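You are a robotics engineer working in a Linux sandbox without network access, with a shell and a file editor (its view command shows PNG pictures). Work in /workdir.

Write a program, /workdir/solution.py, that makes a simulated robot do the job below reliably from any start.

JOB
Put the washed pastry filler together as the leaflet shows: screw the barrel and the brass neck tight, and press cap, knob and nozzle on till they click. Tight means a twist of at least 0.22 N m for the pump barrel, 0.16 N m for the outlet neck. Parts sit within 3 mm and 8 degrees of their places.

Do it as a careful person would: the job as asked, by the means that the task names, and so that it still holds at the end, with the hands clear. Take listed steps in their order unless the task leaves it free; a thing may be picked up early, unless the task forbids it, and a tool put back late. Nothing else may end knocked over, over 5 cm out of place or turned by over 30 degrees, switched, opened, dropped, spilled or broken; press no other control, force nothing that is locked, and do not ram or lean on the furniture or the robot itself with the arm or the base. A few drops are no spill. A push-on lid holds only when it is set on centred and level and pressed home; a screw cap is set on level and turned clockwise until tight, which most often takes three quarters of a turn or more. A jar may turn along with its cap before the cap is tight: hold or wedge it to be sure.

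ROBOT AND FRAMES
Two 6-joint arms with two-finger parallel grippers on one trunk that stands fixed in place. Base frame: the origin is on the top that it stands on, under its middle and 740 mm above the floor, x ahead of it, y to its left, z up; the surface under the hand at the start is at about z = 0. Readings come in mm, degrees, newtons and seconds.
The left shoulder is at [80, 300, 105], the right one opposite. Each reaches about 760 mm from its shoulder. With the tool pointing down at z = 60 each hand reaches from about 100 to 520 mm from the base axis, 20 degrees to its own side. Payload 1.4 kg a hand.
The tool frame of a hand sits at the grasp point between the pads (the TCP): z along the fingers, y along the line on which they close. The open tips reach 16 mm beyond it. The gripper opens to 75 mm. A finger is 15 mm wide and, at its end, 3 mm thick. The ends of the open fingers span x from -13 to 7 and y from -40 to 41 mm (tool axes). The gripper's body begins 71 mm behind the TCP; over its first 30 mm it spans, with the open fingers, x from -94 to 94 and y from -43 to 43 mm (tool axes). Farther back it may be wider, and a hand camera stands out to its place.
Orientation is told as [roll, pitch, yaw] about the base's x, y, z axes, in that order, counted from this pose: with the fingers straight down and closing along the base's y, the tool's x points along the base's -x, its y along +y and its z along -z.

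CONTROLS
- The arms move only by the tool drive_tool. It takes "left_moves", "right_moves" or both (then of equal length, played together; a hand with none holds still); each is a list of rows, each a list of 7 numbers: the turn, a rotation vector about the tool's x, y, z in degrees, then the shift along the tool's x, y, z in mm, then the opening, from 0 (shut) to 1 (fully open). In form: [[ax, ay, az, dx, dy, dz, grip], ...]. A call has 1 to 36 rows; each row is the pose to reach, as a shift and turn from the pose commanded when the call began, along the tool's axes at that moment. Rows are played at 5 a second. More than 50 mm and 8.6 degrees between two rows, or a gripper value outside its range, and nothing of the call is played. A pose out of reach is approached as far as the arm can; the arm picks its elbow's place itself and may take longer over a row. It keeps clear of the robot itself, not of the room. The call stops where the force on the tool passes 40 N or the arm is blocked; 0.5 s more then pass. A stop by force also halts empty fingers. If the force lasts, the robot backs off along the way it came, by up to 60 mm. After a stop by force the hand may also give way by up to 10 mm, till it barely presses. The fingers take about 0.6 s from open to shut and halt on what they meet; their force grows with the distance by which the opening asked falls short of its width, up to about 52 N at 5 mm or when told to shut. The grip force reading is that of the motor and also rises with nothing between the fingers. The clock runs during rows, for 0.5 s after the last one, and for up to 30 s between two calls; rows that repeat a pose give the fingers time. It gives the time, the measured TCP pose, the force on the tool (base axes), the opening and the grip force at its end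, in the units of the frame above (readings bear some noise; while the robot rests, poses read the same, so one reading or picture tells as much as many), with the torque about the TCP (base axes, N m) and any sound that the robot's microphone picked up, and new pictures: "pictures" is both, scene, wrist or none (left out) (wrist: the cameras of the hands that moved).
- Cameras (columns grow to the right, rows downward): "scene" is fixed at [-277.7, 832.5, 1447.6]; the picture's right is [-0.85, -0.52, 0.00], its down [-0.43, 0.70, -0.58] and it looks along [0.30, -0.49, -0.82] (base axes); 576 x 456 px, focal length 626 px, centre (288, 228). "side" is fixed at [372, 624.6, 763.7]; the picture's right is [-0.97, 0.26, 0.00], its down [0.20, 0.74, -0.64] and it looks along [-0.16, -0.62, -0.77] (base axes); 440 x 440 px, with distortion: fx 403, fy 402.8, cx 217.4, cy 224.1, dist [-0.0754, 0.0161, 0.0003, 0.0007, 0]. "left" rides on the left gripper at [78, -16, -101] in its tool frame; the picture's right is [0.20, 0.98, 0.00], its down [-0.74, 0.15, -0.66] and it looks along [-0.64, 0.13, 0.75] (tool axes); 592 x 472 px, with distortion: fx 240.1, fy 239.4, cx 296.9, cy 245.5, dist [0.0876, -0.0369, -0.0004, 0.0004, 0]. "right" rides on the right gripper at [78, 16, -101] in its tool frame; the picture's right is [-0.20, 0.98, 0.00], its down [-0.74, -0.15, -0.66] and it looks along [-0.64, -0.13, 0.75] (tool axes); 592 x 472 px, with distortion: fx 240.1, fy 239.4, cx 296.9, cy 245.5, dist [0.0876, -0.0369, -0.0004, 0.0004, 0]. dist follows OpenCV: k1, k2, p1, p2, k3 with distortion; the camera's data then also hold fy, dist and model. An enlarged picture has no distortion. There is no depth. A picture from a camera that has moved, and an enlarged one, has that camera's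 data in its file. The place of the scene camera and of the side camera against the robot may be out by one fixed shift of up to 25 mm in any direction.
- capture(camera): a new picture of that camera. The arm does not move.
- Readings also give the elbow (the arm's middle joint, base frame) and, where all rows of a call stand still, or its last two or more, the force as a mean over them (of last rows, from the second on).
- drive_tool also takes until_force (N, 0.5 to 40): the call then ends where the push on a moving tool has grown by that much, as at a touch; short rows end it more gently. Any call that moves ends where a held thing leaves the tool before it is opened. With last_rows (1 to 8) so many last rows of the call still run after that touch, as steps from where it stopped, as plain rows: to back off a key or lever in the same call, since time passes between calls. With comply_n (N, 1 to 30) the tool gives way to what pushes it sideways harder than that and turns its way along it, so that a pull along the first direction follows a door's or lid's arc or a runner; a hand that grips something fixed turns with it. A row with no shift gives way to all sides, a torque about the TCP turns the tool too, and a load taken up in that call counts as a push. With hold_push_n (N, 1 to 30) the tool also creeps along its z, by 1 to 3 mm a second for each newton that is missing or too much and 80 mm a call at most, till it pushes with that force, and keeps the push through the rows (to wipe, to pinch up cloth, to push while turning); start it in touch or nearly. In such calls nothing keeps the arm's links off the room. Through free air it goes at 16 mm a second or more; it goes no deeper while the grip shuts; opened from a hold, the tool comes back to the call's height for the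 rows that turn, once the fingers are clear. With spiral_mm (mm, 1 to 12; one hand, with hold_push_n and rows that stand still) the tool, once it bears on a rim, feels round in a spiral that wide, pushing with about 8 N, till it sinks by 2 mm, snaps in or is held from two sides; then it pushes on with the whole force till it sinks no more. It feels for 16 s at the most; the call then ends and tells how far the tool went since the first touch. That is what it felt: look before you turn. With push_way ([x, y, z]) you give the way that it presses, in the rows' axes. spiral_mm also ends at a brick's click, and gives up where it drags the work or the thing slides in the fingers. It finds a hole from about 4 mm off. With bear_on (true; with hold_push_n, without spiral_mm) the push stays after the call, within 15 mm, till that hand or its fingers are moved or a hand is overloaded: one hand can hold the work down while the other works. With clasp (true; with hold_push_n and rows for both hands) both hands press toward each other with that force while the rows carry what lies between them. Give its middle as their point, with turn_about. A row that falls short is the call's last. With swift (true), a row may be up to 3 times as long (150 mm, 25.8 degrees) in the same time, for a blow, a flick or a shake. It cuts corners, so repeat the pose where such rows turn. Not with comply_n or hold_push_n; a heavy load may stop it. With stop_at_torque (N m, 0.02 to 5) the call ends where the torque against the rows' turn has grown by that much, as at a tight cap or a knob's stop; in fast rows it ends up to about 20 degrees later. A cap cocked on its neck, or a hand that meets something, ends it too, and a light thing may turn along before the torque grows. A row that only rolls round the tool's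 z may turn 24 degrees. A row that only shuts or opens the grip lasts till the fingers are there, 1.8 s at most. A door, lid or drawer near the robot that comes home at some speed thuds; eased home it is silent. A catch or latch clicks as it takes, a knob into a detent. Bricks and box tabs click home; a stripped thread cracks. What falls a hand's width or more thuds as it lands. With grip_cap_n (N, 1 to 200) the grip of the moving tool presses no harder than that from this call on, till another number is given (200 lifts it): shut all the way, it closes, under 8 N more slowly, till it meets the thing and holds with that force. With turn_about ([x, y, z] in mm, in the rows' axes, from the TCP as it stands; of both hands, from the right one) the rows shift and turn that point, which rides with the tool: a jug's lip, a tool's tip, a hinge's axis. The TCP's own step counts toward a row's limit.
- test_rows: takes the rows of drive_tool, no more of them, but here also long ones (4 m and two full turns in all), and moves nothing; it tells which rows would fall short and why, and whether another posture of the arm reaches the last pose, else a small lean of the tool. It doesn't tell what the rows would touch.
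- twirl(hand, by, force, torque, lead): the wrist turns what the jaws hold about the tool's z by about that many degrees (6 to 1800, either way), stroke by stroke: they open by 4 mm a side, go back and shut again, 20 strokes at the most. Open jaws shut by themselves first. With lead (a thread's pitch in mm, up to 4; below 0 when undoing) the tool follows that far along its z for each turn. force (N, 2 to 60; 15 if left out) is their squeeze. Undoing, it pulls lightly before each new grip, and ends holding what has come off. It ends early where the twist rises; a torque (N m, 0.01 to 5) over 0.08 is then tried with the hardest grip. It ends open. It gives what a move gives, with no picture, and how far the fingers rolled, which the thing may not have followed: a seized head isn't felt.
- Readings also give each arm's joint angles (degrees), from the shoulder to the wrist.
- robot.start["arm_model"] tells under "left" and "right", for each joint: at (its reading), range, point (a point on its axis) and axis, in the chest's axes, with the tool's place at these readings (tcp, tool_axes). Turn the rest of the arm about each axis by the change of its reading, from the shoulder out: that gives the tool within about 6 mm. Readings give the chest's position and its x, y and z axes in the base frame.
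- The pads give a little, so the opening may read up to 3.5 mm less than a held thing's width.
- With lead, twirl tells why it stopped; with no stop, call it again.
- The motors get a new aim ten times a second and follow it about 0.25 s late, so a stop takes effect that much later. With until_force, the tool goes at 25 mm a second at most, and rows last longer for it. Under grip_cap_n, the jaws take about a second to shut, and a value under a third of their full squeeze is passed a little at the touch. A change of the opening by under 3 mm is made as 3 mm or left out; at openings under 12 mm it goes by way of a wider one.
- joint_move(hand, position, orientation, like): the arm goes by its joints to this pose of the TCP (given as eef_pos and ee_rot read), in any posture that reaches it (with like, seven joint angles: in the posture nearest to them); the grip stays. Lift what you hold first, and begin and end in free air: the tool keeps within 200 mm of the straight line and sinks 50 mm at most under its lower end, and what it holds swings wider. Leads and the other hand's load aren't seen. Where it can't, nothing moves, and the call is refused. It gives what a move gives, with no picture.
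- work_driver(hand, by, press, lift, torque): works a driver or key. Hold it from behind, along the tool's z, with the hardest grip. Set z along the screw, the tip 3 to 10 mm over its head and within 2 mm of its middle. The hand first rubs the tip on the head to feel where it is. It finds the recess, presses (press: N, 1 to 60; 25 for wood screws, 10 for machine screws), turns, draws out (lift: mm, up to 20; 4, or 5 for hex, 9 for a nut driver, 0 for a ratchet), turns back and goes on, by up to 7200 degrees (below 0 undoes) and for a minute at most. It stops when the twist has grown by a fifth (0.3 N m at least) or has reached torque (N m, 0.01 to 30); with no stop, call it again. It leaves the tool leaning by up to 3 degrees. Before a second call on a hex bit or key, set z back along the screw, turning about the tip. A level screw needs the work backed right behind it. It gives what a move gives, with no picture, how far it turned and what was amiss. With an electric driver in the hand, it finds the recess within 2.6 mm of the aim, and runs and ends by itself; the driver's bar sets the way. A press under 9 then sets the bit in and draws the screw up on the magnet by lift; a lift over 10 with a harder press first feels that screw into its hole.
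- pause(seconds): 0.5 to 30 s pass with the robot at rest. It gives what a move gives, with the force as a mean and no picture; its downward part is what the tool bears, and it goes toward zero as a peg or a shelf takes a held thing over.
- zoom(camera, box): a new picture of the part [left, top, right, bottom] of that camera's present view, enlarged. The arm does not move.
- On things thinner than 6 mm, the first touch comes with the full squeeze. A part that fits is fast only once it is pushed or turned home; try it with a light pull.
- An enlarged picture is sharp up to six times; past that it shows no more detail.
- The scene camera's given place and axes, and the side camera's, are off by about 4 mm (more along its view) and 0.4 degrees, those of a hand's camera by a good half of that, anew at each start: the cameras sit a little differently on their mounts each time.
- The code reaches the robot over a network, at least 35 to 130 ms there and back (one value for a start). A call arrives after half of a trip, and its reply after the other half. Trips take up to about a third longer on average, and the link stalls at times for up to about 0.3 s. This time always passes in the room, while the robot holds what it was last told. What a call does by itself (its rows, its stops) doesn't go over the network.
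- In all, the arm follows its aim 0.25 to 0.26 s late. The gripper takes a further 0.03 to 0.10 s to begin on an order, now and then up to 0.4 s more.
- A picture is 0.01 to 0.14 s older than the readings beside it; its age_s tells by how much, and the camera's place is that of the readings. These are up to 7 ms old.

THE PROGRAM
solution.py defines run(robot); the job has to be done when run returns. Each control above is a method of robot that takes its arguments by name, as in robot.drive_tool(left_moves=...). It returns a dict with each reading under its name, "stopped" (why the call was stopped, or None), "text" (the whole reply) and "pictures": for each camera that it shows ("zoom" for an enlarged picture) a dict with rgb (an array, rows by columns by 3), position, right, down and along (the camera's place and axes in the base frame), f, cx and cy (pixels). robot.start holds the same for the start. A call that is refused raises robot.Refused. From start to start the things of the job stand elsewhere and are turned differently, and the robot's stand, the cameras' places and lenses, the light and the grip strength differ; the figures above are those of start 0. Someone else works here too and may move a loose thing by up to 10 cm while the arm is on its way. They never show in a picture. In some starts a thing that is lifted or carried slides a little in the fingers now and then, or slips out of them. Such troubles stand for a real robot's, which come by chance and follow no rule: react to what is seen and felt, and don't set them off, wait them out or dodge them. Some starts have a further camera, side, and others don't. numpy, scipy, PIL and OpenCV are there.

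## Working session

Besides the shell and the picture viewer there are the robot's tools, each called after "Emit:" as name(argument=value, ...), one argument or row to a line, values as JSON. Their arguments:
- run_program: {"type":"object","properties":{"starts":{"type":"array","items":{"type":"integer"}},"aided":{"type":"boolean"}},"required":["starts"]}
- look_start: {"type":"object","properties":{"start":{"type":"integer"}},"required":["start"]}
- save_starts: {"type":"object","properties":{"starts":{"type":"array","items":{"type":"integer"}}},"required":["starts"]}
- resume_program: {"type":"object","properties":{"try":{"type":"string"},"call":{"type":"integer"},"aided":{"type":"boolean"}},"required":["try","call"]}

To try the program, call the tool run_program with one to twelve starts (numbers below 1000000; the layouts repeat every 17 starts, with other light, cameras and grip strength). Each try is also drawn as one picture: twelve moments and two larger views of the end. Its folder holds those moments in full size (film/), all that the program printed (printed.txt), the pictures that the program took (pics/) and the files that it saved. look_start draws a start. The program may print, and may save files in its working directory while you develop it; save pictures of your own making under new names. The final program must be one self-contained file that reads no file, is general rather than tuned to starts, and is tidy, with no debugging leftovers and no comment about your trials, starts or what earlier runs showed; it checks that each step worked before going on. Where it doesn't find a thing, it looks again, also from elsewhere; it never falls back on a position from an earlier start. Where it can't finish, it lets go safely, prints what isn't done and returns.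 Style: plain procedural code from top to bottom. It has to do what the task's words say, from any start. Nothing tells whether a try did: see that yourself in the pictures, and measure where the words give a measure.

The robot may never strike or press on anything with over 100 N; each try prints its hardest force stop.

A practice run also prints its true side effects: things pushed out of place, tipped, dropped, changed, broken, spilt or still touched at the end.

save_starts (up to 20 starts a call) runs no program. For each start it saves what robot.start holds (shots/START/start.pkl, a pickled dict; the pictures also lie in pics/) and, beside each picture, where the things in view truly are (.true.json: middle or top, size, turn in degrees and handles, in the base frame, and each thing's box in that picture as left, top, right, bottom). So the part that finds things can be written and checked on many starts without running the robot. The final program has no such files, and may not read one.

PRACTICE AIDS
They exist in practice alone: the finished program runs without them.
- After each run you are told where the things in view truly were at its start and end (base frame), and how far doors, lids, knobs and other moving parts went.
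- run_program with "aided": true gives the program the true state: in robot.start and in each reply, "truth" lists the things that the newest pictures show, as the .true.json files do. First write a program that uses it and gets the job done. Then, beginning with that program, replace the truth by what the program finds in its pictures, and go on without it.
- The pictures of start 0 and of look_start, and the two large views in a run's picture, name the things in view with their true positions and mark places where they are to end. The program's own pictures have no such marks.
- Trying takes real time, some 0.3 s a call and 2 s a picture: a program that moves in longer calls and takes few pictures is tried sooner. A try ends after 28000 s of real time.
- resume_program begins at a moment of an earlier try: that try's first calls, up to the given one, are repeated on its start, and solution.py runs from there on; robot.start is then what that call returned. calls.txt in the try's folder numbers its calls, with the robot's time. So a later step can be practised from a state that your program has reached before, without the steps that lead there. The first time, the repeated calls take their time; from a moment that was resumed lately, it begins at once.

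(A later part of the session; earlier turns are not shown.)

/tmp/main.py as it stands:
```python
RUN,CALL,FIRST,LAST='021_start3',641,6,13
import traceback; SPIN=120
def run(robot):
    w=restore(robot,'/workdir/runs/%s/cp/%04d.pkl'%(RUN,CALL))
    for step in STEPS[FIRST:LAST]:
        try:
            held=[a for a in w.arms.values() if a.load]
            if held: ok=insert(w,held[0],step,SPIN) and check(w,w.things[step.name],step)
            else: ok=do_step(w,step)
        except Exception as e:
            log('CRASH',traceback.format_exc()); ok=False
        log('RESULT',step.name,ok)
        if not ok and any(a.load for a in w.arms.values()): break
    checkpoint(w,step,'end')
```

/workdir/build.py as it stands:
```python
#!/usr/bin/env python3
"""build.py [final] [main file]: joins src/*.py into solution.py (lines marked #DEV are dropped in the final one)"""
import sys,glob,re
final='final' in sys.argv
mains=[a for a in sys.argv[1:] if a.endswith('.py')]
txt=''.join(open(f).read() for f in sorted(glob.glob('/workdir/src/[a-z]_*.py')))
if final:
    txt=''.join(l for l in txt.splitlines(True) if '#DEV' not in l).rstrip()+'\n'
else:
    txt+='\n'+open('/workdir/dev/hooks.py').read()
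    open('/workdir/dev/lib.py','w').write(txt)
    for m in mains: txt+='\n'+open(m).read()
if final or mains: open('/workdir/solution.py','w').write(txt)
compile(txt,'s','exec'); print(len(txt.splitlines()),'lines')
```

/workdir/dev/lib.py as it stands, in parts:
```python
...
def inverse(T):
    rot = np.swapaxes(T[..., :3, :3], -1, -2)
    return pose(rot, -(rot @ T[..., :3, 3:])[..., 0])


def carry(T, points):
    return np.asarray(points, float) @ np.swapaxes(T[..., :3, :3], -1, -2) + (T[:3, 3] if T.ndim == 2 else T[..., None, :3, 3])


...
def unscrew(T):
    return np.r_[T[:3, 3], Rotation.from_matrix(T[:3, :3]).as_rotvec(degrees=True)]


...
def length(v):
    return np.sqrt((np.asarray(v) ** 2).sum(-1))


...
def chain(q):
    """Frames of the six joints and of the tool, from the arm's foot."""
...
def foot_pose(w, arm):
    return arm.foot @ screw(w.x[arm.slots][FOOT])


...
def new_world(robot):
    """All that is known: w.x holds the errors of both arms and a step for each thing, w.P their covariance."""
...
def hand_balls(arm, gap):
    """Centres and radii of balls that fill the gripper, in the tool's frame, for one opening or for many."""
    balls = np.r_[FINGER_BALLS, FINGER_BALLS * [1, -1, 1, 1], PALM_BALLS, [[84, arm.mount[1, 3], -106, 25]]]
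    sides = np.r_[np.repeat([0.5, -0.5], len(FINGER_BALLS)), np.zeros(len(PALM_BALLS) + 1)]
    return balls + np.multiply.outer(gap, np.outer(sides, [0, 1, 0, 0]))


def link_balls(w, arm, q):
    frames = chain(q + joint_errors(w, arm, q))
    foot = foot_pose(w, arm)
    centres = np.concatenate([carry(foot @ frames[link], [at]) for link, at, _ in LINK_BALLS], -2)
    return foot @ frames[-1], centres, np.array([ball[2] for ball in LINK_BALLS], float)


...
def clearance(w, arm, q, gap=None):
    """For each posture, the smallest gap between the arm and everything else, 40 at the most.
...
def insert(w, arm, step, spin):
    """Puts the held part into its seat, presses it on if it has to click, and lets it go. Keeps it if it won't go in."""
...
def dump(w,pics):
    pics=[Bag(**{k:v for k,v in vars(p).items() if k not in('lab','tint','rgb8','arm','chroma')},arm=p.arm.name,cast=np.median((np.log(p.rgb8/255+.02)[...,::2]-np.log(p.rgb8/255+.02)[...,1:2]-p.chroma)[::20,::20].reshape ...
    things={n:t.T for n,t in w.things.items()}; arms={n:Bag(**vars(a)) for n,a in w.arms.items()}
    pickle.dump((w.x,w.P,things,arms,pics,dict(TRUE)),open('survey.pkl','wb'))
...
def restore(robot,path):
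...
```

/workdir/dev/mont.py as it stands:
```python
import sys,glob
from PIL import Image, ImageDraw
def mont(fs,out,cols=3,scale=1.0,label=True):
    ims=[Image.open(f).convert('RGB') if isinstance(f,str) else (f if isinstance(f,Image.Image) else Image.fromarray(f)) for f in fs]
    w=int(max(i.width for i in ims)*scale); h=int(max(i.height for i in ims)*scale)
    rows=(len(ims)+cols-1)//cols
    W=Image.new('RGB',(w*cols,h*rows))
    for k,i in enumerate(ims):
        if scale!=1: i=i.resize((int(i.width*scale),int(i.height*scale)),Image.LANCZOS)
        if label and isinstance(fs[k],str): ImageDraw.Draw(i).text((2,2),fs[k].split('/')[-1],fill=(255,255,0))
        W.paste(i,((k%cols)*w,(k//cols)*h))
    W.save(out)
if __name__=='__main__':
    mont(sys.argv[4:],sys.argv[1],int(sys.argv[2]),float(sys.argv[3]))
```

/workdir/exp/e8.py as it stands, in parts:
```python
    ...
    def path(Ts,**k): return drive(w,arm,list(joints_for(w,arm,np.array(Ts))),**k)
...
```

```bash
cd /workdir; grep -v "reach\| see " runs/024_start21/log.txt | sed -n '18,75p' | cut -c1-200; echo ------; grep -v "reach\| see " runs/024_start22/log.txt | awk '/CP .* piston/{f=1} f' | cut -c1-200 | head -60
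```

```text
[62|257] == CP 62 ball 
[67|300] inspect ball 0 0.64 [-0.2 -0.4  1.6] tilt 2/0
[67|301] plan ball left lean 0 G [-1.0 0.0 19.0] first 19.27 last 5.27 onward 5.27 0
[77|322]   close ball [-0.73 0.01 0.88 -0.04 -0.05 -0.00]
[78|325]   gap 14.80 16
[83|339]   over seat [0.3 -2.0 -0.2 -0.1 0.0 -0.6]
[86|345]   over seat [-0.7 -0.5 -1.4 -0.3 -0.0 -0.3]
[87|347] == CP 87 ball held 42
[88|349]   down 50.48 [4.1 -3.7 4.9]
[92|359]   ball 1.82 1
[92|359] DONE ball
[92|359] == CP 92 ball 2 
[96|370] inspect ball 2 0 0.70 [-1.7 -0.2 -0. ] tilt 1/0
[96|371] plan ball 2 left lean 0 G [-1.0 0.0 19.0] first 19.49 last 9.60 onward 9.60 0
[106|392]   close ball 2 [0.10 0.24 0.38 -0.16 0.07 -0.36]
[107|395]   gap 14.80 16
[112|414]   over seat [0.5 -1.0 -2.5 -0.7 -0.5 -0.1]
[115|419]   over seat [0.39 -0.47 -0.07 -0.08 -0.04 -0.41]
[118|425] == CP 118 ball 2 held 297
[119|427]   down 51.66 [-1.7 2.7 0.7]
[124|447]   ball 1.84 2
[124|447] DONE ball 2
[124|447] == CP 124 cage 
[129|467] inspect cage 0 0.69 [-1.  -0.3 -1. ] tilt 98/98
[129|477] plan cage left lean 90 G [11.0 0.0 10.0] first 11.13 last inf onward 47.79 48
[138|506] == CP 138 cage 
[143|519] inspect cage 0 0.74 [-1.7 -0.1 -1.6] tilt 101/98
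[143|529] plan cage left lean 114 G [10.5 0.0 5.4] first 10.86 last inf onward 55.90 48
[150|558]   close cage [-0.06 -0.52 -0.29 0.16 0.12 0.40]
[151|561]   gap 21.30 24.00
[153|567]   set down [170.0 -2.8 14.1] 0 54.68
[161|592] == CP 161 cage 
[165|601] inspect cage 0 0.69 [ 0.   1.4 -1.3] tilt 99/98
[165|609] plan cage left lean 51 G [11.4 0.0 42.5] first 34.75 last 12.91 onward 12.91 8
[174|634] STOP drive_tool stopped in row 3 (left hand): the force on the tool changed by as much as was asked; the commanded pose now li
[175|636] == CP 175 cage 
[179|646] inspect cage 0 0.74 [ 1.6 -0.2 -1.9] tilt 97/98
[179|647] plan cage left lean 58 G [12.6 0.0 47.1] first 30.88 last 13.57 onward 13.57 0
[186|663] STOP drive_tool stopped in row 3 (left hand): the force on the tool changed by as much as was asked; the commanded pose now li
[187|665] == CP 187 cage 
[191|675] inspect cage 0 0.75 [ 1.1 -0.1 -1.1] tilt 97/98
[191|684] plan cage left lean 51 G [11.4 0.0 42.5] first 35.18 last 12.91 onward 12.91 8
[198|706] STOP drive_tool stopped in row 4 (left hand): the force on the tool changed by as much as was asked; the commanded pose now li
[199|709] == CP 199 cage 
[203|720] inspect cage 0 0.76 [ 1.  -0.5 -1.3] tilt 97/98
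[203|728] plan cage left lean 58 G [12.6 0.0 47.1] first 36.48 last 13.58 onward 13.58 8
[210|752] STOP drive_tool stopped in row 3 (left hand): the force on the tool changed by as much as was asked; the commanded pose now li
[211|754] == CP 211 cage 
[216|776] inspect cage 0 0.72 [ 0.2 -0.2  0.2] tilt 100/98
[216|786] plan cage left lean 51 G [11.4 0.0 42.5] first 54.97 last 12.91 onward 12.91 48
[225|821] STOP drive_tool stopped in row 4 (left hand): the force on the tool changed by as much as was asked; the commanded pose now li
[226|823] == CP 226 cage 
[231|844] inspect cage 0 0.72 [-0.5 -0.   0.2] tilt 100/98
[231|857] plan cage left lean 58 G [12.6 0.0 47.1] first 70.58 last 13.57 onward 13.57 48
[245|906] == CP 245 cage 
[250|926] inspect cage 0 0.64 [ 0.2 -0.9  1.8] tilt 98/103
[250|938] plan cage left lean 51 G [11.4 0.0 42.5] first 82.93 last 12.91 onward 12.91 48
[265|985] == CP 265 cage 
------
[491|1746] == CP 491 piston 
[496|1762] inspect piston 0 0.66 [-0.1  0.  -0.2] tilt 0/0
[496|1763] plan piston left lean -37 G [-2.6 0.0 103.8] first 16.16 last 6.50 onward 6.50 0
[507|1788]   close piston [0.13 0.08 0.17 -0.24 -0.04 -0.13]
[508|1790]   gap 8.80 10
[516|1814]   over seat [4.7 -2.2 0.4 1.3 1.4 0.2]
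[521|1828]   over seat [2.2 -1.5 3.2 1.0 1.1 -0.1]
[525|1841] == CP 525 piston held 114
[527|1848]   depth -4.50 [0.6 1.0 25.5] [0.00 0.00 0.00 0.00 0.00 0.00]
[529|1854]   depth -3.39 [-1.5 1.6 27.6] [0.00 0.00 0.00 0.00 0.00 0.00]
[531|1877]   depth -11.03 [-0.5 0.8 24.1] [0.21 -0.37 -0.57 -0.45 -0.09 -0.15]
[536|1891]   over seat [3.3 -2.6 1.2 -1.3 -1.0 0.4]
[540|1903] == CP 540 piston held 114
[542|1911]   depth -2.55 [0.0 2.6 25.6] [0.00 0.00 0.00 0.00 0.00 0.00]
[544|1916]   depth -1.33 [-1.6 2.0 29.4] [0.00 0.00 0.00 0.00 0.00 0.00]
[546|1937]   depth -1.71 [-0.6 1.4 26.6] [0.00 0.00 0.00 0.00 0.00 0.00]
[548|1944]   over seat [-1.9 0.9 -12.0 -2.0 -0.4 0.3]
[553|1959]   over seat [-2.0 0.3 -4.4 -1.1 -1.1 0.0]
[557|1970] == CP 557 piston held 114
[559|1977]   depth -3.25 [-2.6 1.3 18.8] [0.26 -0.30 -0.49 -0.40 -0.15 -0.11]
[561|1982]   depth -3.66 [-2.8 2.1 25.9] [0.23 -0.34 -0.53 -0.42 -0.14 -0.09]
[563|2002]   depth -2.27 [-2.2 2.3 21.3] [0.19 -0.24 -0.40 -0.34 -0.15 -0.02]
[568|2016]   over seat [1.6 -3.7 -1.3 -2.2 -2.3 -0.5]
[572|2026] == CP 572 piston held 114
[574|2032]   depth 0.08 [-1.6 0.9 20.4] [-0.19 0.25 -0.39 -0.71 -0.56 -0.49]
[576|2037]   depth -1.32 [-4.3 1.1 24.9] [0.25 -0.30 -0.46 -0.37 -0.12 -0.14]
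[578|2054]   depth -2.73 [-2.4 -1.0 20.6] [0.08 -0.53 -0.48 -0.12 0.19 -0.03]
[579|2058]   set down [130.3 79.7 0.1] 0 1.28
[580|2063] STOP drive_tool stopped in row 6 (left hand): the held thing left the tool; the commanded pose is now the measured one
[580|2063] HEARD thud
[580|2063] SLIPPED
[580|2063] == CP 580 piston 
[584|2074] inspect piston 0 0 None
[594|2103] inspect piston 150 0 None
[618|2178] END 7
```

```bash
cd /workdir; grep -v "reach" runs/024_start23/log.txt | awk '/CP .* knob/{f=1} f' | cut -c1-220 | head -70; echo ------; grep -v "reach" runs/024_start33/log.txt | cut -c1-200 | head -90
```

```text
[526|1935] == CP 526 knob 
[530|1944] inspect knob 0 0.62 [-2.8 -5.3  2.8] tilt 179/180
[530|1948] plan knob right lean -150 G [-4.6 0.0 3.0] first 13.36 last inf onward 58.97 48
[532|1956] == CP 532 knob 
[537|1965] STOP drive_tool stopped in row 5 (right hand): the force on the tool passed its limit at 60 N (the readings are from after the
[538|1967] STOP drive_tool stopped in row 3 (right hand): the force on the tool passed its limit at 47 N (the readings are from after the
[540|1970] STOP drive_tool stopped in row 3 (right hand): the force on the tool passed its limit at 57 N (the readings are from after the
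[541|1972] STOP drive_tool stopped in row 3 (right hand): the force on the tool passed its limit at 55 N (the readings are from after the
[542|1973] inspect knob 0 0.75 [-2.  -3.4  1.9] tilt 180/180
[542|1977] plan knob right lean -150 G [-4.6 0.0 3.0] first 17.97 last inf onward 63.96 48
[544|1985] == CP 544 knob 
[548|1993] inspect knob 0 0.80 [-2.4 -2.9  1.5] tilt 180/180
[548|1996] plan knob right lean 136 G [8.4 0.0 5.8] first 15.73 last inf onward 69.95 48
[550|2004] == CP 550 knob 
[554|2012] inspect knob 0 0.41 [-3.  -6.3  2. ] tilt 179/180
[554|2016] plan knob right lean 136 G [8.4 0.0 5.8] first 22.59 last inf onward 74.90 48
[556|2024] == CP 556 knob 
[559|2029] STOP drive_tool stopped in row 6 (right hand): the force on the tool passed its limit at 56 N (the readings are from after the
[562|2033] STOP drive_tool stopped in row 3 (right hand): the force on the tool passed its limit at 52 N (the readings are from after the
[564|2035] inspect knob 0 0.75 [-2.2 -3.   1.7] tilt 180/180
[564|2038] plan knob right lean -150 G [-4.6 0.0 3.0] first 33.02 last inf onward 78.95 48
[566|2044] == CP 566 knob 
[570|2051] inspect knob 0 0.80 [-2.3 -2.9  1.5] tilt 180/180
[570|2055] plan knob right lean 136 G [8.4 0.0 5.8] first 36.19 last inf onward 84.98 48
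[572|2064] == CP 572 knob 
[580|2077] inspect knob 0 0.68 [-2.  -4.3  1.8] tilt 179/180
[580|2081] plan knob right lean -150 G [-4.6 0.0 3.0] first 58.38 last inf onward 88.96 48
[583|2094]   see knob (0.81 1 1.94 [-1.8 1.6 -0.2 -1.1 -0.5 -0.1]) 0 [-2.5 -3.4  1.9] tilt 179/180
[586|2099]   see knob (0.79 1 0.35 [-0.29 0.21 -0.12 0.20 -0.26 -0.02]) 0 [-2.5 -3.2  1.9] tilt 179/180
[591|2107] == CP 591 knob 
[595|2117] inspect knob 0 0.80 [-2.4 -3.1  1.5] tilt 180/180
[595|2120] plan knob right lean 136 G [8.4 0.0 5.8] first 61.30 last inf onward 95.02 48
[597|2132] == CP 597 knob 
[603|2144] inspect knob 0 0.61 [-2.1 -4.4  1.8] tilt 179/180
[603|2147] plan knob right lean -143 G [-7.3 0.0 1.6] first 76.39 last inf onward 96.40 48
[605|2154] == CP 605 knob 
[611|2165] inspect knob 0 0.59 [-1.7 -4.5  1.9] tilt 179/180
[611|2169] plan knob right lean -143 G [-7.3 0.0 1.6] first 76.36 last inf onward 101.41 48
[614|2182] END 5
------
[24|48] pin right ((base 0.68))
[26|56] pin right ((hopper board 0.42) (pump board 0.60))
[29|72] pin left ((base 0.63))
[31|78] pin left ((hopper board 0.56))
[60|169] collar 0.51 [ 1.6  1.3 -0.1] tilt 1/0
[60|170] gasket 0.64 [-2.2  0.2 -1.4] tilt 1/0
[60|173] knob 0.61 [1.7 0.9 0.1] tilt 4/0
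[60|179] cage 0.65 [-1.  -0.9  0.3] tilt 0/0
[60|182] neck 0.46 [ 0.5  1.1 -2.7] tilt 88/90
[60|191] cover 0.60 [ 2.3 -2.5 -4.7] tilt 0/0
[60|208] hopper 0.56 [-2.2 -0.9 -0.8] tilt 0/0
[60|215] cap 0.56 [1.5 1.2 2. ] tilt 2/0
[60|224] barrel 0.55 [ 0.9 -0.1 -1.4] tilt 88/90
[60|231] nozzle 0.83 [0.1 0.3 0.7] tilt 103/102
[60|240] piston 0.77 [-0.2  0.9 -0.3] tilt 0/0
[60|245] ball 0 None
[60|250] ball 2 0 None
[60|250] == CP 60 ball 
[125|480] inspect ball 600 0.60 [-0.6  0.4  0. ] tilt 1/0
[125|480] plan ball right lean -10 G [-2.9 0.0 18.7] first 20.38 last 7.49 onward 7.49 0
[129|499]   see ball (0.64 1 0.10 [0.1 1.4 0.1 -0.0 0.0 0.1]) 0 [-1.7  0.5  0. ] tilt 1/0
[135|508]   see ball (0.59 1 1.74 [-1.8 0.7 -0.2 -0.0 0.1 0.1]) 0 [-2.1 -0.4 -0. ] tilt 1/0
[137|513]   close ball [-0.02 0.67 -0.14 -0.11 0.04 0.07]
[138|517]   gap 14.80 16
[140|521]   see ball (0.45 0.80 0.53 [-0.1 0.5 1.6 0.4 -0.1 0.0]) 1 [-1.1  2.  -2.9] tilt 1/3
[145|532]   see ball (0.52 0.77 1.22 [-0.30 -0.86 -0.14 -0.16 0.07 -0.00]) 1 [-0.8  3.5 -4. ] tilt 0/3
[145|532]   over seat [0.7 1.5 -1.1 -0.0 0.0 -0.3]
[147|535]   see ball (0.57 0.79 0.25 [-0.02 -0.37 0.07 0.01 -0.03 -0.01]) 1 [-1.5  2.8 -4.1] tilt 0/3
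[147|535]   over seat [0.12 -0.55 -0.22 -0.35 0.01 -0.21]
[148|537] == CP 148 ball held 54
[149|540]   down 49.30 [3.5 3.0 1.2]
[153|549]   ball 2.06 1
[153|549] DONE ball
[153|549] == CP 153 ball 2 
[217|725] inspect ball 2 600 0 None
[218|728] END 12
```

```bash
cd /workdir; sed -n '524,546p' runs/024_start23/calls.txt | cut -c1-260; sed -n '/^52[5-9] /p;/^53[0-9] /p;/^54[0-2] /p' runs/024_start23/q.txt; ls runs/024_start23/ov | awk -F_ '$1>524 && $1<560'; cat runs/024_start23/printed.txt
```

```text
524 940.3 s drive_tool
525 943.4 s drive_tool
526 943.5 s zoom
527 946.3 s drive_tool
528 946.3 s zoom
529 948.3 s drive_tool
530 948.4 s zoom
531 954.2 s drive_tool
532 955.5 s drive_tool
533 956.3 s drive_tool
534 957.1 s drive_tool
535 959.2 s drive_tool
536 959.2 s zoom
537 961.4 s drive_tool
538 962.9 s drive_tool
539 963.9 s drive_tool
540 965.3 s drive_tool
541 966.8 s drive_tool
542 967.8 s drive_tool
543 973.0 s drive_tool
544 973.8 s drive_tool
545 975.3 s drive_tool
546 975.4 s zoom
525 drive_tool -59.4 -25.1 0.0 94.7 70.2 90.4 0.4 0.3 0.2 -0.4 27.0 -4.0 0.0 98.7 60.3 96.1 43.1 3.4 2.3 2.5
527 drive_tool -59.4 -25.1 0.0 94.7 70.2 90.4 0.4 -0.4 -0.4 0.6 9.7 -0.2 0.0 117.1 82.9 93.6 21.5 -0.4 -0.2 1.8
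529 drive_tool -59.4 -25.1 0.0 94.7 70.2 90.4 0.4 0.3 0.2 -0.2 10.2 -49.9 0.0 141.6 69.8 93.1 16.6 1.8 -0.7 1.6
531 drive_tool -59.4 -25.1 0.0 94.7 70.2 90.4 0.4 -0.7 -0.7 0.3 10.4 -49.8 0.0 141.6 69.6 93.1 16.5 -0.5 -1.2 0.8
532 drive_tool -59.4 -25.1 0.0 94.7 70.2 90.4 0.4 0.8 0.8 0.2 3.7 -44.6 0.0 142.0 70.1 88.9 21.0 2.2 -0.8 1.3
533 drive_tool -59.4 -25.1 0.0 94.7 70.2 90.4 0.4 -0.2 -0.7 -0.7 3.7 -44.6 0.0 142.0 70.1 88.8 21.2 1.4 -0.8 1.4
534 drive_tool -59.4 -25.1 0.0 94.7 70.2 90.4 0.4 -0.3 0.0 0.1 1.7 -43.7 0.0 141.9 70.2 87.8 21.5 -0.7 0.6 -2.2
535 drive_tool -59.4 -25.1 0.0 94.7 70.2 90.4 0.4 0.7 -0.5 0.2 19.4 -14.3 0.0 122.6 78.8 92.2 3.5 -0.1 -0.6 -2.7
537 drive_tool -59.4 -25.1 0.0 94.7 70.2 90.4 0.4 0.0 -0.8 -0.2 20.2 -29.4 0.0 130.2 77.0 88.4 -12.9 1.1 1.4 2.7
538 drive_tool -59.4 -25.1 0.0 94.7 70.2 90.4 0.4 -0.3 -0.2 0.1 21.5 -33.3 0.0 130.7 76.5 88.2 -13.4 1.8 -0.4 4.2
539 drive_tool -59.4 -25.1 0.0 94.7 70.2 90.4 0.4 -0.3 -0.4 -0.6 22.1 -32.7 0.0 130.3 76.6 89.0 -10.8 1.1 -1.9 -0.2
540 drive_tool -59.4 -25.1 0.0 94.7 70.2 90.4 0.4 -0.8 0.1 0.6 17.5 -32.2 0.0 130.2 76.7 86.4 -10.9 2.6 -0.6 3.4
541 drive_tool -59.4 -25.1 0.0 94.7 70.2 90.4 0.4 0.6 0.2 -0.2 15.2 -33.6 0.0 130.6 76.6 84.4 -13.5 1.7 -0.1 3.6
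542 drive_tool -59.4 -25.1 0.0 94.7 70.2 90.4 0.4 -0.1 -0.2 -1.1 7.5 -32.6 0.0 130.9 76.8 80.6 -14.6 14.9 4.4 25.3
526_cap.jpg
530_knob_i0.jpg
530_knob_i1.jpg
542_knob_i0.jpg
548_knob_i0.jpg
548_knob_i1.jpg
554_knob_i0.jpg
554_knob_i1.jpg
Not fitted: knob, nozzle, collar, hopper, cover
```

View /workdir/runs/024_start23/film.png

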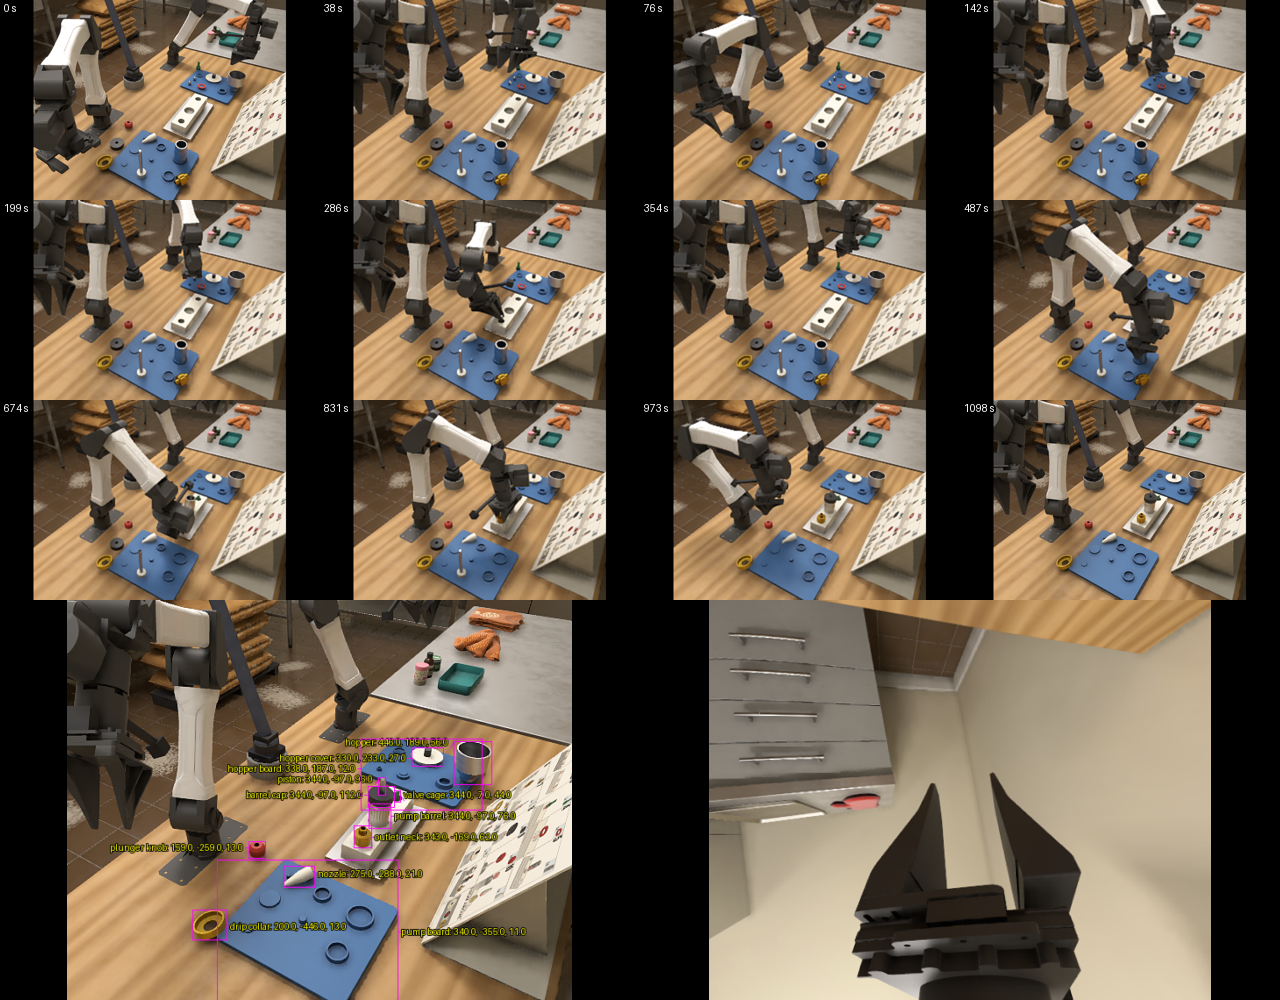

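```bash
cd /workdir; cat dev/surv.py; export OMP_NUM_THREADS=1; cat > /tmp/a1.py <<'E'
import sys; sys.path.insert(0,'/workdir/dev')
from lib import *
w=restore(None,'/workdir/runs/024_start23/cp/0532.pkl')
arm=w.arms['right']
for l in open('/workdir/runs/024_start23/q.txt'):
    v=l.split()
    if 527<=int(v[0])<=612:
        r=np.array(v[12:22],float)
        q=np.r_[r[0],r[1],r[3],r[4],r[5]-90,r[6]]
        # q convention
        T,links,rad=link_balls(w,arm,q[None])
        b=hand_balls(arm,50); c=carry(T[0],b[:,:3])
        fr=chain(q); up=np.array([carry(foot_pose(w,arm)@fr[1],[0,0,z]) for z in range(-40,260,10)])
        d=length(c[:,None]-up)-b[:,3:]
        i,j=np.unravel_index(d.argmin(),d.shape)
        print(v[0],r[:7],r[7:],'tool',T[0,:3,3].round(),'self',d.min().round(1),b[i].round(),range(-40,260,10)[j],clearance(w,arm,q[None]))
print(arm.q)
E
python3 /tmp/a1.py
```

```text
from lib import *
from mont import mont
import glob
def world_from(x,P,things,arms):
    w=Bag(robot=None,arms=arms,things={},x=x,P=P)
    for i,name in enumerate(NAMES):
        kind=name.rstrip(' 2'); w.things[name]=Bag(name=name,kind=kind,body=SHAPES[kind],colour=LOOKS[kind][0],slots=np.arange(6)+72+6*i,T=things.get(name),holder=None,fitted=False,tried=[],fast=False)
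    w.base=w.things['base']; w.things['stand'].T=np.eye(4)
    n=72+6*len(NAMES); w.x=np.r_[x,np.zeros(n-len(x))]; w.P=np.pad(P,(0,n-len(P))); return w
def survey_of(d):
    x,P,things,arms,pics,TR=pickle.load(open(f'/workdir/runs/{d}/survey.pkl','rb')); w=world_from(x,P,things,arms); TRUE.clear(); TRUE.update(TR)
    for p in pics:
        p.rgb=cv2.imdecode(p.png,1).astype(np.float32)/255; p.lab=cv2.cvtColor(p.rgb,cv2.COLOR_RGB2Lab); p.colour=None; p.rgb8=cv2.imdecode(p.png,1); l=np.log(p.rgb+.02); p.chroma=(l[...,::2]-l[...,1:2]-getattr(p,'cast',0)).astype(np.float16); p.arm=arms[p.arm]; p.q=p.q.copy()
    w.pics=pics; return w
def state(d,n):
    x,P,things,arms,an,shot,TR=pickle.load(open(f'/workdir/runs/{d}/st/%03d.pkl'%n,'rb')); w=world_from(x,P,{k:v['T'] for k,v in things.items()},arms); TRUE.clear(); TRUE.update(TR)
    for k,v in things.items(): w.things[k].holder=arms.get(v['holder']); w.things[k].fitted=v['fitted']
    for a in arms.values(): a.load=w.things.get(a.load)
    shot=dict(shot,rgb=cv2.imdecode(shot['rgb'],1)); w.robot=Bag(capture=lambda camera:{'pictures':{camera:shot}})
    return w,picture(w,arms[an])
527 [  9.7  -0.2   0.  117.1  82.9  93.6  21.5] [-0.4 -0.2  1.8] tool [ 212. -261.   91.] self 97.8 [  84.   16. -106.   25.] 100 [40.]
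529 [ 10.2 -49.9   0.  141.6  69.8  93.1  16.6] [ 1.8 -0.7  1.6] tool [ 170. -270.   96.] self 39.8 [  84.   16. -106.   25.] 40 [38.15]
531 [ 10.4 -49.8   0.  141.6  69.6  93.1  16.5] [-0.5 -1.2  0.8] tool [ 171. -269.   96.] self 39.7 [  84.   16. -106.   25.] 40 [38.27]
532 [  3.7 -44.6   0.  142.   70.1  88.9  21. ] [ 2.2 -0.8  1.3] tool [ 168. -269.   85.] self 53.0 [  84.   16. -106.   25.] 40 [40.]
533 [  3.7 -44.6   0.  142.   70.1  88.8  21.2] [ 1.4 -0.8  1.4] tool [ 168. -269.   85.] self 53.5 [  84.   16. -106.   25.] 40 [40.]
534 [  1.7 -43.7   0.  141.9  70.2  87.8  21.5] [-0.7  0.6 -2.2] tool [ 169. -270.   85.] self 55.2 [  1. -31. -23.   6.] -40 [40.]
535 [ 19.4 -14.3   0.  122.6  78.8  92.2   3.5] [-0.1 -0.6 -2.7] tool [ 196. -246.  106.] self 61.7 [  84.   16. -106.   25.] 90 [40.]
537 [ 20.2 -29.4   0.  130.2  77.   88.4 -12.9] [1.1 1.4 2.7] tool [ 173. -254.  108.] self 33.9 [  84.   16. -106.   25.] 70 [40.]
538 [ 21.5 -33.3   0.  130.7  76.5  88.2 -13.4] [ 1.8 -0.4  4.2] tool [ 172. -251.  114.] self 32.9 [  84.   16. -106.   25.] 70 [40.]
539 [ 22.1 -32.7   0.  130.3  76.6  89.  -10.8] [ 1.1 -1.9 -0.2] tool [ 172. -250.  115.] self 33.5 [  84.   16. -106.   25.] 70 [40.]
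540 [ 17.5 -32.2   0.  130.2  76.7  86.4 -10.9] [ 2.6 -0.6  3.4] tool [ 174. -253.  114.] self 33.7 [  84.   16. -106.   25.] 70 [40.]
541 [ 15.2 -33.6   0.  130.6  76.6  84.4 -13.5] [ 1.7 -0.1  3.6] tool [ 173. -255.  115.] self 32.6 [  84.   16. -106.   25.] 70 [40.]
542 [  7.5 -32.6   0.  130.9  76.8  80.6 -14.6] [14.9  4.4 25.3] tool [ 175. -263.  113.] self 31.3 [  84.   16. -106.   25.] 70 [40.]
543 [  7.5 -32.6   0.  130.9  76.8  80.4 -14.7] [15.2  5.2 24.3] tool [ 175. -262.  113.] self 31.3 [  84.   16. -106.   25.] 70 [40.]
544 [  7.5 -32.6   0.  130.9  76.8  80.4 -14.7] [14.9  4.7 24.6] tool [ 175. -262.  113.] self 31.3 [  84.   16. -106.   25.] 70 [40.]
545 [ 25.4 -13.4   0.  127.5  75.   90.8 -14.9] [-1.3 -1.6 -1. ] tool [ 188. -242.   83.] self 47.1 [  84.   16. -106.   25.] 70 [40.]
547 [ 57.4  -3.    0.  125.7  81.9 118.2  36.1] [-0.6 -1.7 -0.9] tool [ 165. -209.   80.] self 78.3 [  84.   16. -106.   25.] 50 [40.]
549 [ 57.4  -2.9   0.  125.7  82.  118.5  36.3] [ 0.9 -1.4 -0.7] tool [ 166. -210.   81.] self 78.2 [  84.   16. -106.   25.] 50 [40.]
550 [ 62.  -25.7   0.  141.3  81.9 133.4  86.2] [4.3 4.3 6.4] tool [ 168. -240.   75.] self 66.3 [ -5. -32. -72.  16.] 0 [34.7]
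551 [  9.3  -0.2   0.  118.8  83.9  92.1  22.1] [-3.2 -0.3 -0.5] tool [ 199. -259.   88.] self 94.5 [  84.   16. -106.   25.] 100 [40.]
553 [ 38.8 -50.3   0.  140.8  75.9 106.8  32.8] [2.1 0.2 1.9] tool [ 146. -248.   98.] self 51.9 [  50.    0. -112.   22.] 30 [36.87]
555 [ 39.4 -50.3   0.  140.8  76.  107.1  33.9] [-0.3 -1.1  0.2] tool [ 145. -247.   98.] self 52.8 [  50.    0. -112.   22.] 30 [36.86]
556 [ 34.1 -49.5   0.  140.   74.7  99.3  18.1] [-1.6 -1.4 -2. ] tool [ 145. -245.  100.] self 35.5 [  84.   16. -106.   25.] 50 [37.85]
557 [ 19.6 -15.2   0.  121.5  78.8  92.2   3.2] [-1.4 -1.5 -1.8] tool [ 201. -244.  112.] self 64.5 [  84.   16. -106.   25.] 90 [40.]
559 [ 21.  -33.2   0.  131.7  76.1  86.9 -17.8] [1.8 1.5 4.9] tool [ 171. -252.  109.] self 32.6 [  84.   16. -106.   25.] 70 [40.]
560 [ 21.2 -35.9   0.  132.2  75.7  86.7 -18.2] [11.7  6.2 27.3] tool [ 171. -252.  113.] self 31.9 [  84.   16. -106.   25.] 70 [40.]
561 [ 21.2 -35.9   0.  132.2  75.7  86.7 -18.2] [12.   4.4 25.4] tool [ 171. -252.  113.] self 31.9 [  84.   16. -106.   25.] 70 [40.]
562 [ 18.4 -35.9   0.  132.   75.8  85.9 -17.9] [ 6.7  4.3 13.5] tool [ 172. -256.  113.] self 31.8 [  84.   16. -106.   25.] 70 [40.]
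563 [ 18.4 -35.7   0.  132.   75.8  85.9 -17.9] [ 6.6  2.9 12.7] tool [ 172. -255.  113.] self 31.8 [  84.   16. -106.   25.] 70 [40.]
564 [ 18.4 -35.7   0.  132.   75.8  85.9 -17.9] [ 6.6  3.2 13.2] tool [ 172. -255.  113.] self 31.8 [  84.   16. -106.   25.] 70 [40.]
565 [ 18.4 -35.7   0.  132.   75.8  85.9 -17.9] [ 6.5  2.7 12.9] tool [ 172. -255.  113.] self 31.8 [  84.   16. -106.   25.] 70 [40.]
566 [ 18.4 -35.7   0.  132.   75.8  85.9 -17.9] [ 6.6  3.8 13.9] tool [ 172. -255.  113.] self 31.8 [  84.   16. -106.   25.] 70 [40.]
567 [ 23.9 -12.3   0.  125.9  75.7  90.8 -12.8] [-3.  -1.9 -2.7] tool [ 193. -243.   87.] self 50.2 [  84.   16. -106.   25.] 80 [40.]
569 [ 57.6  -2.3   0.  125.2  82.  118.6  36.3] [-0.3 -1.6 -0.3] tool [ 167. -207.   81.] self 79.7 [  84.   16. -106.   25.] 50 [40.]
571 [ 57.7  -2.2   0.  125.1  82.2 118.7  36.7] [-0.3 -2.  -0.5] tool [ 167. -207.   81.] self 80.2 [  84.   16. -106.   25.] 50 [40.]
572 [-15.4 -28.3   0.  140.2  78.3  52.9 -86.7] [3.9 1.1 3.7] tool [ 183. -268.   73.] self 70.1 [ -4.  36. -48.  11.] -20 [31.97]
573 [ 25.1  -3.3   0.  119.3  82.8  81.9 -47. ] [-1.9 -0.9 -1. ] tool [ 201. -232.   89.] self 101.3 [  84.   16. -106.   25.] 90 [40.]
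575 [ 21.5 -36.3   0.  137.1  75.6  81.4 -47.7] [-0.3  0.   1.2] tool [ 166. -257.   91.] self 60.1 [ 4. 28. -1.  3.] -40 [40.]
576 [ 21.2 -37.2   0.  137.6  75.   81.4 -47.7] [0.4 2.3 2. ] tool [ 167. -257.   90.] self 60.1 [ 4. 28. -1.  3.] -40 [40.]
577 [  5.1 -35.5   0.  138.9  74.4  74.9 -43.9] [ 1.6 -0.5  1.7] tool [ 166. -272.   82.] self 45.7 [  84.   16. -106.   25.] 30 [40.]
578 [  5.1 -35.5   0.  138.9  74.4  74.9 -43.9] [ 0.5 -0.5  1.4] tool [ 166. -272.   82.] self 45.7 [  84.   16. -106.   25.] 30 [40.]
579 [ -9.8 -24.9   0.  135.6  78.1  65.9 -53.3] [-2.3  0.7 -1.7] tool [ 172. -282.   80.] self 55.6 [  84.   16. -106.   25.] 30 [40.]
581 [-10.  -24.6   0.  135.5  78.3  65.5 -53.9] [ 0.2  1.  -1.1] tool [ 172. -282.   80.] self 56.1 [  84.   16. -106.   25.] 30 [40.]
582 [ 62.   -7.3   0.  136.9  79.1 110.7 -45.4] [ 0.  -0.4  1.4] tool [ 170. -248.   71.] self 74.5 [ -4.  36. -48.  11.] -10 [29.32]
584 [ 62.3  -8.    0.  137.1  78.1 110.5 -45. ] [1.1 1.5 0.1] tool [ 170. -245.   69.] self 75.2 [ -4.  36. -48.  11.] -10 [26.43]
585 [ 62.1  -5.    0.  140.6  71.4 110.5 -44.8] [-0.5  0.8  1.1] tool [ 170. -245.   45.] self 74.2 [ -4.  36. -48.  11.] -30 [7.36]
587 [ 62.1  -1.8   0.  143.1  65.3 111.7 -44.6] [3.9 1.7 4.8] tool [ 174. -244.   26.] self 77.7 [ -4.  36. -48.  11.] -40 [-1.61]
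588 [ 62.5  -1.3   0.  143.2  65.  112.  -44.6] [ 5.7 -0.1  4.3] tool [ 174. -243.   25.] self 78.3 [ -4.  36. -48.  11.] -40 [-2.11]
589 [ 62.4  -1.3   0.  143.2  65.  112.  -44.5] [7.5 4.4 3.4] tool [ 174. -244.   25.] self 78.3 [ -4.  36. -48.  11.] -40 [-1.61]
590 [ 62.4  -1.3   0.  143.2  65.1 112.  -44.4] [ 8.  -1.2  3.8] tool [ 174. -244.   25.] self 78.0 [ -4.  36. -48.  11.] -40 [-1.61]
591 [ 62.   -8.    0.  136.9  78.2 107.9 -43.4] [ 0.   0.1 -1.8] tool [ 163. -244.   66.] self 71.9 [ -4.  36. -48.  11.] -10 [25.93]
592 [ 50.  -12.4   0.  129.   75.2 100.  -20.3] [-0.4 -0.3 -1.9] tool [ 170. -213.   81.] self 51.9 [  84.   16. -106.   25.] 70 [40.]
594 [ 41.8 -17.    0.  132.7  78.5 108.7  48.2] [1.2 0.3 1.4] tool [ 155. -227.   74.] self 79.6 [  5. -27.  10.   2.] -40 [37.89]
596 [ 41.8 -17.    0.  132.8  78.6 108.7  48.4] [-0.8  0.5 -0.7] tool [ 154. -228.   73.] self 78.7 [  5. -27.  10.   2.] -40 [37.86]
597 [ -6.9 -30.2   0.  137.8  77.8  65.  -75.8] [1.8 0.2 2.8] tool [ 179. -282.   78.] self 67.0 [  1.  31. -23.   6.] -40 [37.59]
598 [ 24.5  -3.2   0.  118.7  82.7  80.8 -47.2] [-3.5 -1.  -1.5] tool [ 203. -229.   90.] self 102.4 [  84.   16. -106.   25.] 90 [40.]
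600 [ 21.8 -37.4   0.  137.7  75.   81.4 -47.7] [0.  1.2 2.3] tool [ 166. -256.   90.] self 59.6 [ 4. 28. -1.  3.] -40 [40.]
601 [ 21.5 -38.1   0.  138.   74.5  81.4 -47.6] [1.4 0.2 1.5] tool [ 167. -256.   90.] self 60.1 [ 4. 28. -7.  3.] -40 [40.]
602 [-10.5 -25.1   0.  135.9  78.6  66.3 -53.5] [-1.6  0.5 -1.9] tool [ 169. -285.   79.] self 55.1 [  84.   16. -106.   25.] 30 [40.]
604 [-10.5 -25.2   0.  135.8  78.8  66.1 -53.5] [ 0.5 -0.3 -0.3] tool [ 168. -284.   80.] self 54.8 [  84.   16. -106.   25.] 30 [40.]
605 [ -0.9 -23.7   0.  135.3  79.9  74.  -50.5] [-2.1  0.5 -2.2] tool [ 159. -286.   77.] self 59.4 [ 5. 27. 10.  2.] -40 [32.46]
606 [ 24.5  -3.9   0.  118.4  82.6  81.4 -46.5] [-2.9 -0.9 -0.1] tool [ 205. -230.   93.] self 102.4 [  84.   16. -106.   25.] 90 [40.]
608 [ 21.  -40.2   0.  138.9  74.3  81.2 -47.5] [1.1 1.7 1.7] tool [ 165. -258.   90.] self 56.6 [ 4. 28. -7.  3.] -40 [40.]
609 [ 21.4 -41.4   0.  139.4  73.3  81.6 -46.8] [ 1.5 -1.1  1.2] tool [ 168. -257.   90.] self 57.7 [  3.  29. -14.   4.] -40 [40.]
610 [-10.7 -25.4   0.  136.1  79.   66.5 -53.6] [-2.   0.  -1.7] tool [ 166. -285.   79.] self 54.5 [  84.   16. -106.   25.] 30 [40.]
612 [-10.6 -25.3   0.  136.   79.   66.3 -53.8] [-1.  -0.4 -1.4] tool [ 167. -285.   79.] self 54.8 [  84.   16. -106.   25.] 30 [40.]
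[  3.84 -44.62 141.98  70.1   -1.1   21.11]
```

```bash
cd /workdir; awk -F'[][|]' '$2>=580 && $2<=592' runs/024_start23/log.txt | cut -c1-200; grep -rhi "fell short\|falls short\|fall short" runs/*/printed.txt runs/*/log.txt 2>/dev/null | cut -c1-250 | sort | uniq -c | sort -rn | head
```

```text
[580|2077] inspect knob 0 0.68 [-2.  -4.3  1.8] tilt 179/180
[580|2081] plan knob right lean -150 G [-4.6 0.0 3.0] first 58.38 last inf onward 88.96 48
[583|2094]   see knob (0.81 1 1.94 [-1.8 1.6 -0.2 -1.1 -0.5 -0.1]) 0 [-2.5 -3.4  1.9] tilt 179/180
[584|2096]    reach [0.82 0.15 -0.03]
[585|2098]    reach [0.69 0.55 0.57]
[586|2099]   see knob (0.79 1 0.35 [-0.29 0.21 -0.12 0.20 -0.26 -0.02]) 0 [-2.5 -3.2  1.9] tilt 179/180
[587|2102]    reach [4.1 1.3 1.7]
[588|2103]    reach [4.4 1.4 0.9]
[589|2104]    reach [4.3 1.1 0.9]
[590|2105]    reach [4.1 0.9 0.9]
[591|2107] == CP 591 knob 
      1 {'stopped': None, 'text': 'left hand would fall short: row 1 (row 1: joint 4 at its end (1 is at the shoulder); short by 281.0 mm and 0.0 degrees; no clear posture reaches the last pose from here)', 'left hand would fall short': 'row 1 (row 1: joint 
      1 left hand would fall short: row 1 (row 1: joint 4 at its end (1 is at the shoulder); short by 281.0 mm and 0.0 degrees; no clear posture reaches the last pose from here)
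```

```bash
cd /workdir; cat dev/res.sh; cat exp/r.py; ls exp
```

```text
#!/bin/bash
# res.sh RUN CALL FIRST LAST [main]
cd /workdir; (echo "RUN,CALL,FIRST,LAST='$1',$2,$3,$4"; cat ${5:-exp/r.py}) > /tmp/main.py; python3 build.py /tmp/main.py
def run(robot):
    w=restore(robot,'/workdir/runs/%s/cp/%04d.pkl'%(RUN,CALL))
    for step in STEPS[FIRST:LAST]:
        if not do_step(w,step): print('failed',step.name); break
    checkpoint(w,step,'end')
e1.py
e10.py
e2.py
e3.py
e4.py
e5.py
e6.py
e7.py
e8.py
e9.py
none.py
r.py
```

```bash
cd /workdir; cat > exp/e11.py <<'E'
def run(robot):
    w=new_world(robot); arm=w.arms['right']; rng=np.random.default_rng(1); out=[]
    while len(out)<260:
        q=rng.uniform([-20,-60,110,30,-60,-118],[110,20,175,88,60,118])
        T=chain(q)[-1]
        if not(40<length(T[:2,3])<190 and -50<T[2,3]<120 and T[2,2]<-0.6): continue
        qs=arm.q+(q-arm.q)*np.r_[np.linspace(.1,.6,6),np.linspace(.61,1,30)][:,None]
        rows=[[*np.roll(unscrew(inverse(chain(arm.q)[-1])@T),3).tolist(),0.6] for T in chain(qs)[-1]]
        try: r=robot.test_rows(right_moves=rows)['text']
        except robot.Refused as e: r='REF '+str(e)
        out.append((qs,r))
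    pickle.dump((arm.foot,arm.mount,out),open('probe.pkl','wb'))
E
python3 build.py exp/e11.py
```

```text
1845 lines
```

Emit:
run_program(
  starts=[0],
)

```text
start 0: the program ran to its end; ended at 16 s after 260 calls; force stops 0; side effects: none; picture: runs/025_start0/film.png
truly, at the start (base frame, mm): valve ball middle [255.0, 234.0, 27.0], turned -92.0 degrees; valve ball middle [257.0, 284.0, 27.0], turned -92.0 degrees; valve cage middle [185.0, 364.0, 23.0], turned -89.0 degrees; hopper middle [394.0, 216.0, 56.0], turned -1.0 degrees; hopper cover middle [406.0, 347.0, 27.0], turned -149.0 degrees; gasket middle [316.0, 242.0, 23.0], turned -92.0 degrees; piston middle [379.0, -319.0, 70.0], turned 170.0 degrees; drip collar middle [173.0, -266.0, 7.0], turned -135.0 degrees; pump barrel middle [479.0, -165.0, 20.0], turned 5.0 degrees; barrel cap middle [255.0, -250.0, 20.0], turned 90.0 degrees; plunger knob middle [358.0, -120.0, 17.0], turned 75.0 degrees; outlet neck middle [226.0, -130.0, 16.0], turned 156.0 degrees; nozzle middle [303.0, -182.0, 21.0], turned 136.0 degrees; hopper board middle [343.0, 301.0, 12.0], turned -92.0 degrees; pump board middle [340.0, -255.0, 11.0], turned -90.0 degrees; pastry filler base middle [345.0, 15.0, 25.0], turned -90.0 degrees
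truly, at the end (base frame, mm): valve ball middle [255.0, 234.0, 27.0], turned -92.0 degrees; valve ball middle [257.0, 284.0, 27.0], turned -92.0 degrees; valve cage middle [185.0, 364.0, 23.0], turned -89.0 degrees; hopper middle [394.0, 216.0, 56.0], turned -1.0 degrees; hopper cover middle [406.0, 347.0, 27.0], turned -149.0 degrees; gasket middle [316.0, 242.0, 23.0], turned -92.0 degrees; piston middle [379.0, -319.0, 70.0], turned 170.0 degrees; drip collar middle [173.0, -266.0, 7.0], turned -135.0 degrees; pump barrel middle [479.0, -165.0, 20.0], turned 5.0 degrees; barrel cap middle [255.0, -250.0, 20.0], turned 90.0 degrees; plunger knob middle [358.0, -120.0, 17.0], turned 75.0 degrees; outlet neck middle [226.0, -130.0, 16.0], turned 156.0 degrees; nozzle middle [303.0, -182.0, 21.0], turned 136.0 degrees; hopper board middle [343.0, 301.0, 12.0], turned -92.0 degrees; pump board middle [340.0, -255.0, 11.0], turned -90.0 degrees; pastry filler base middle [345.0, 15.0, 25.0], turned -90.0 degrees
```

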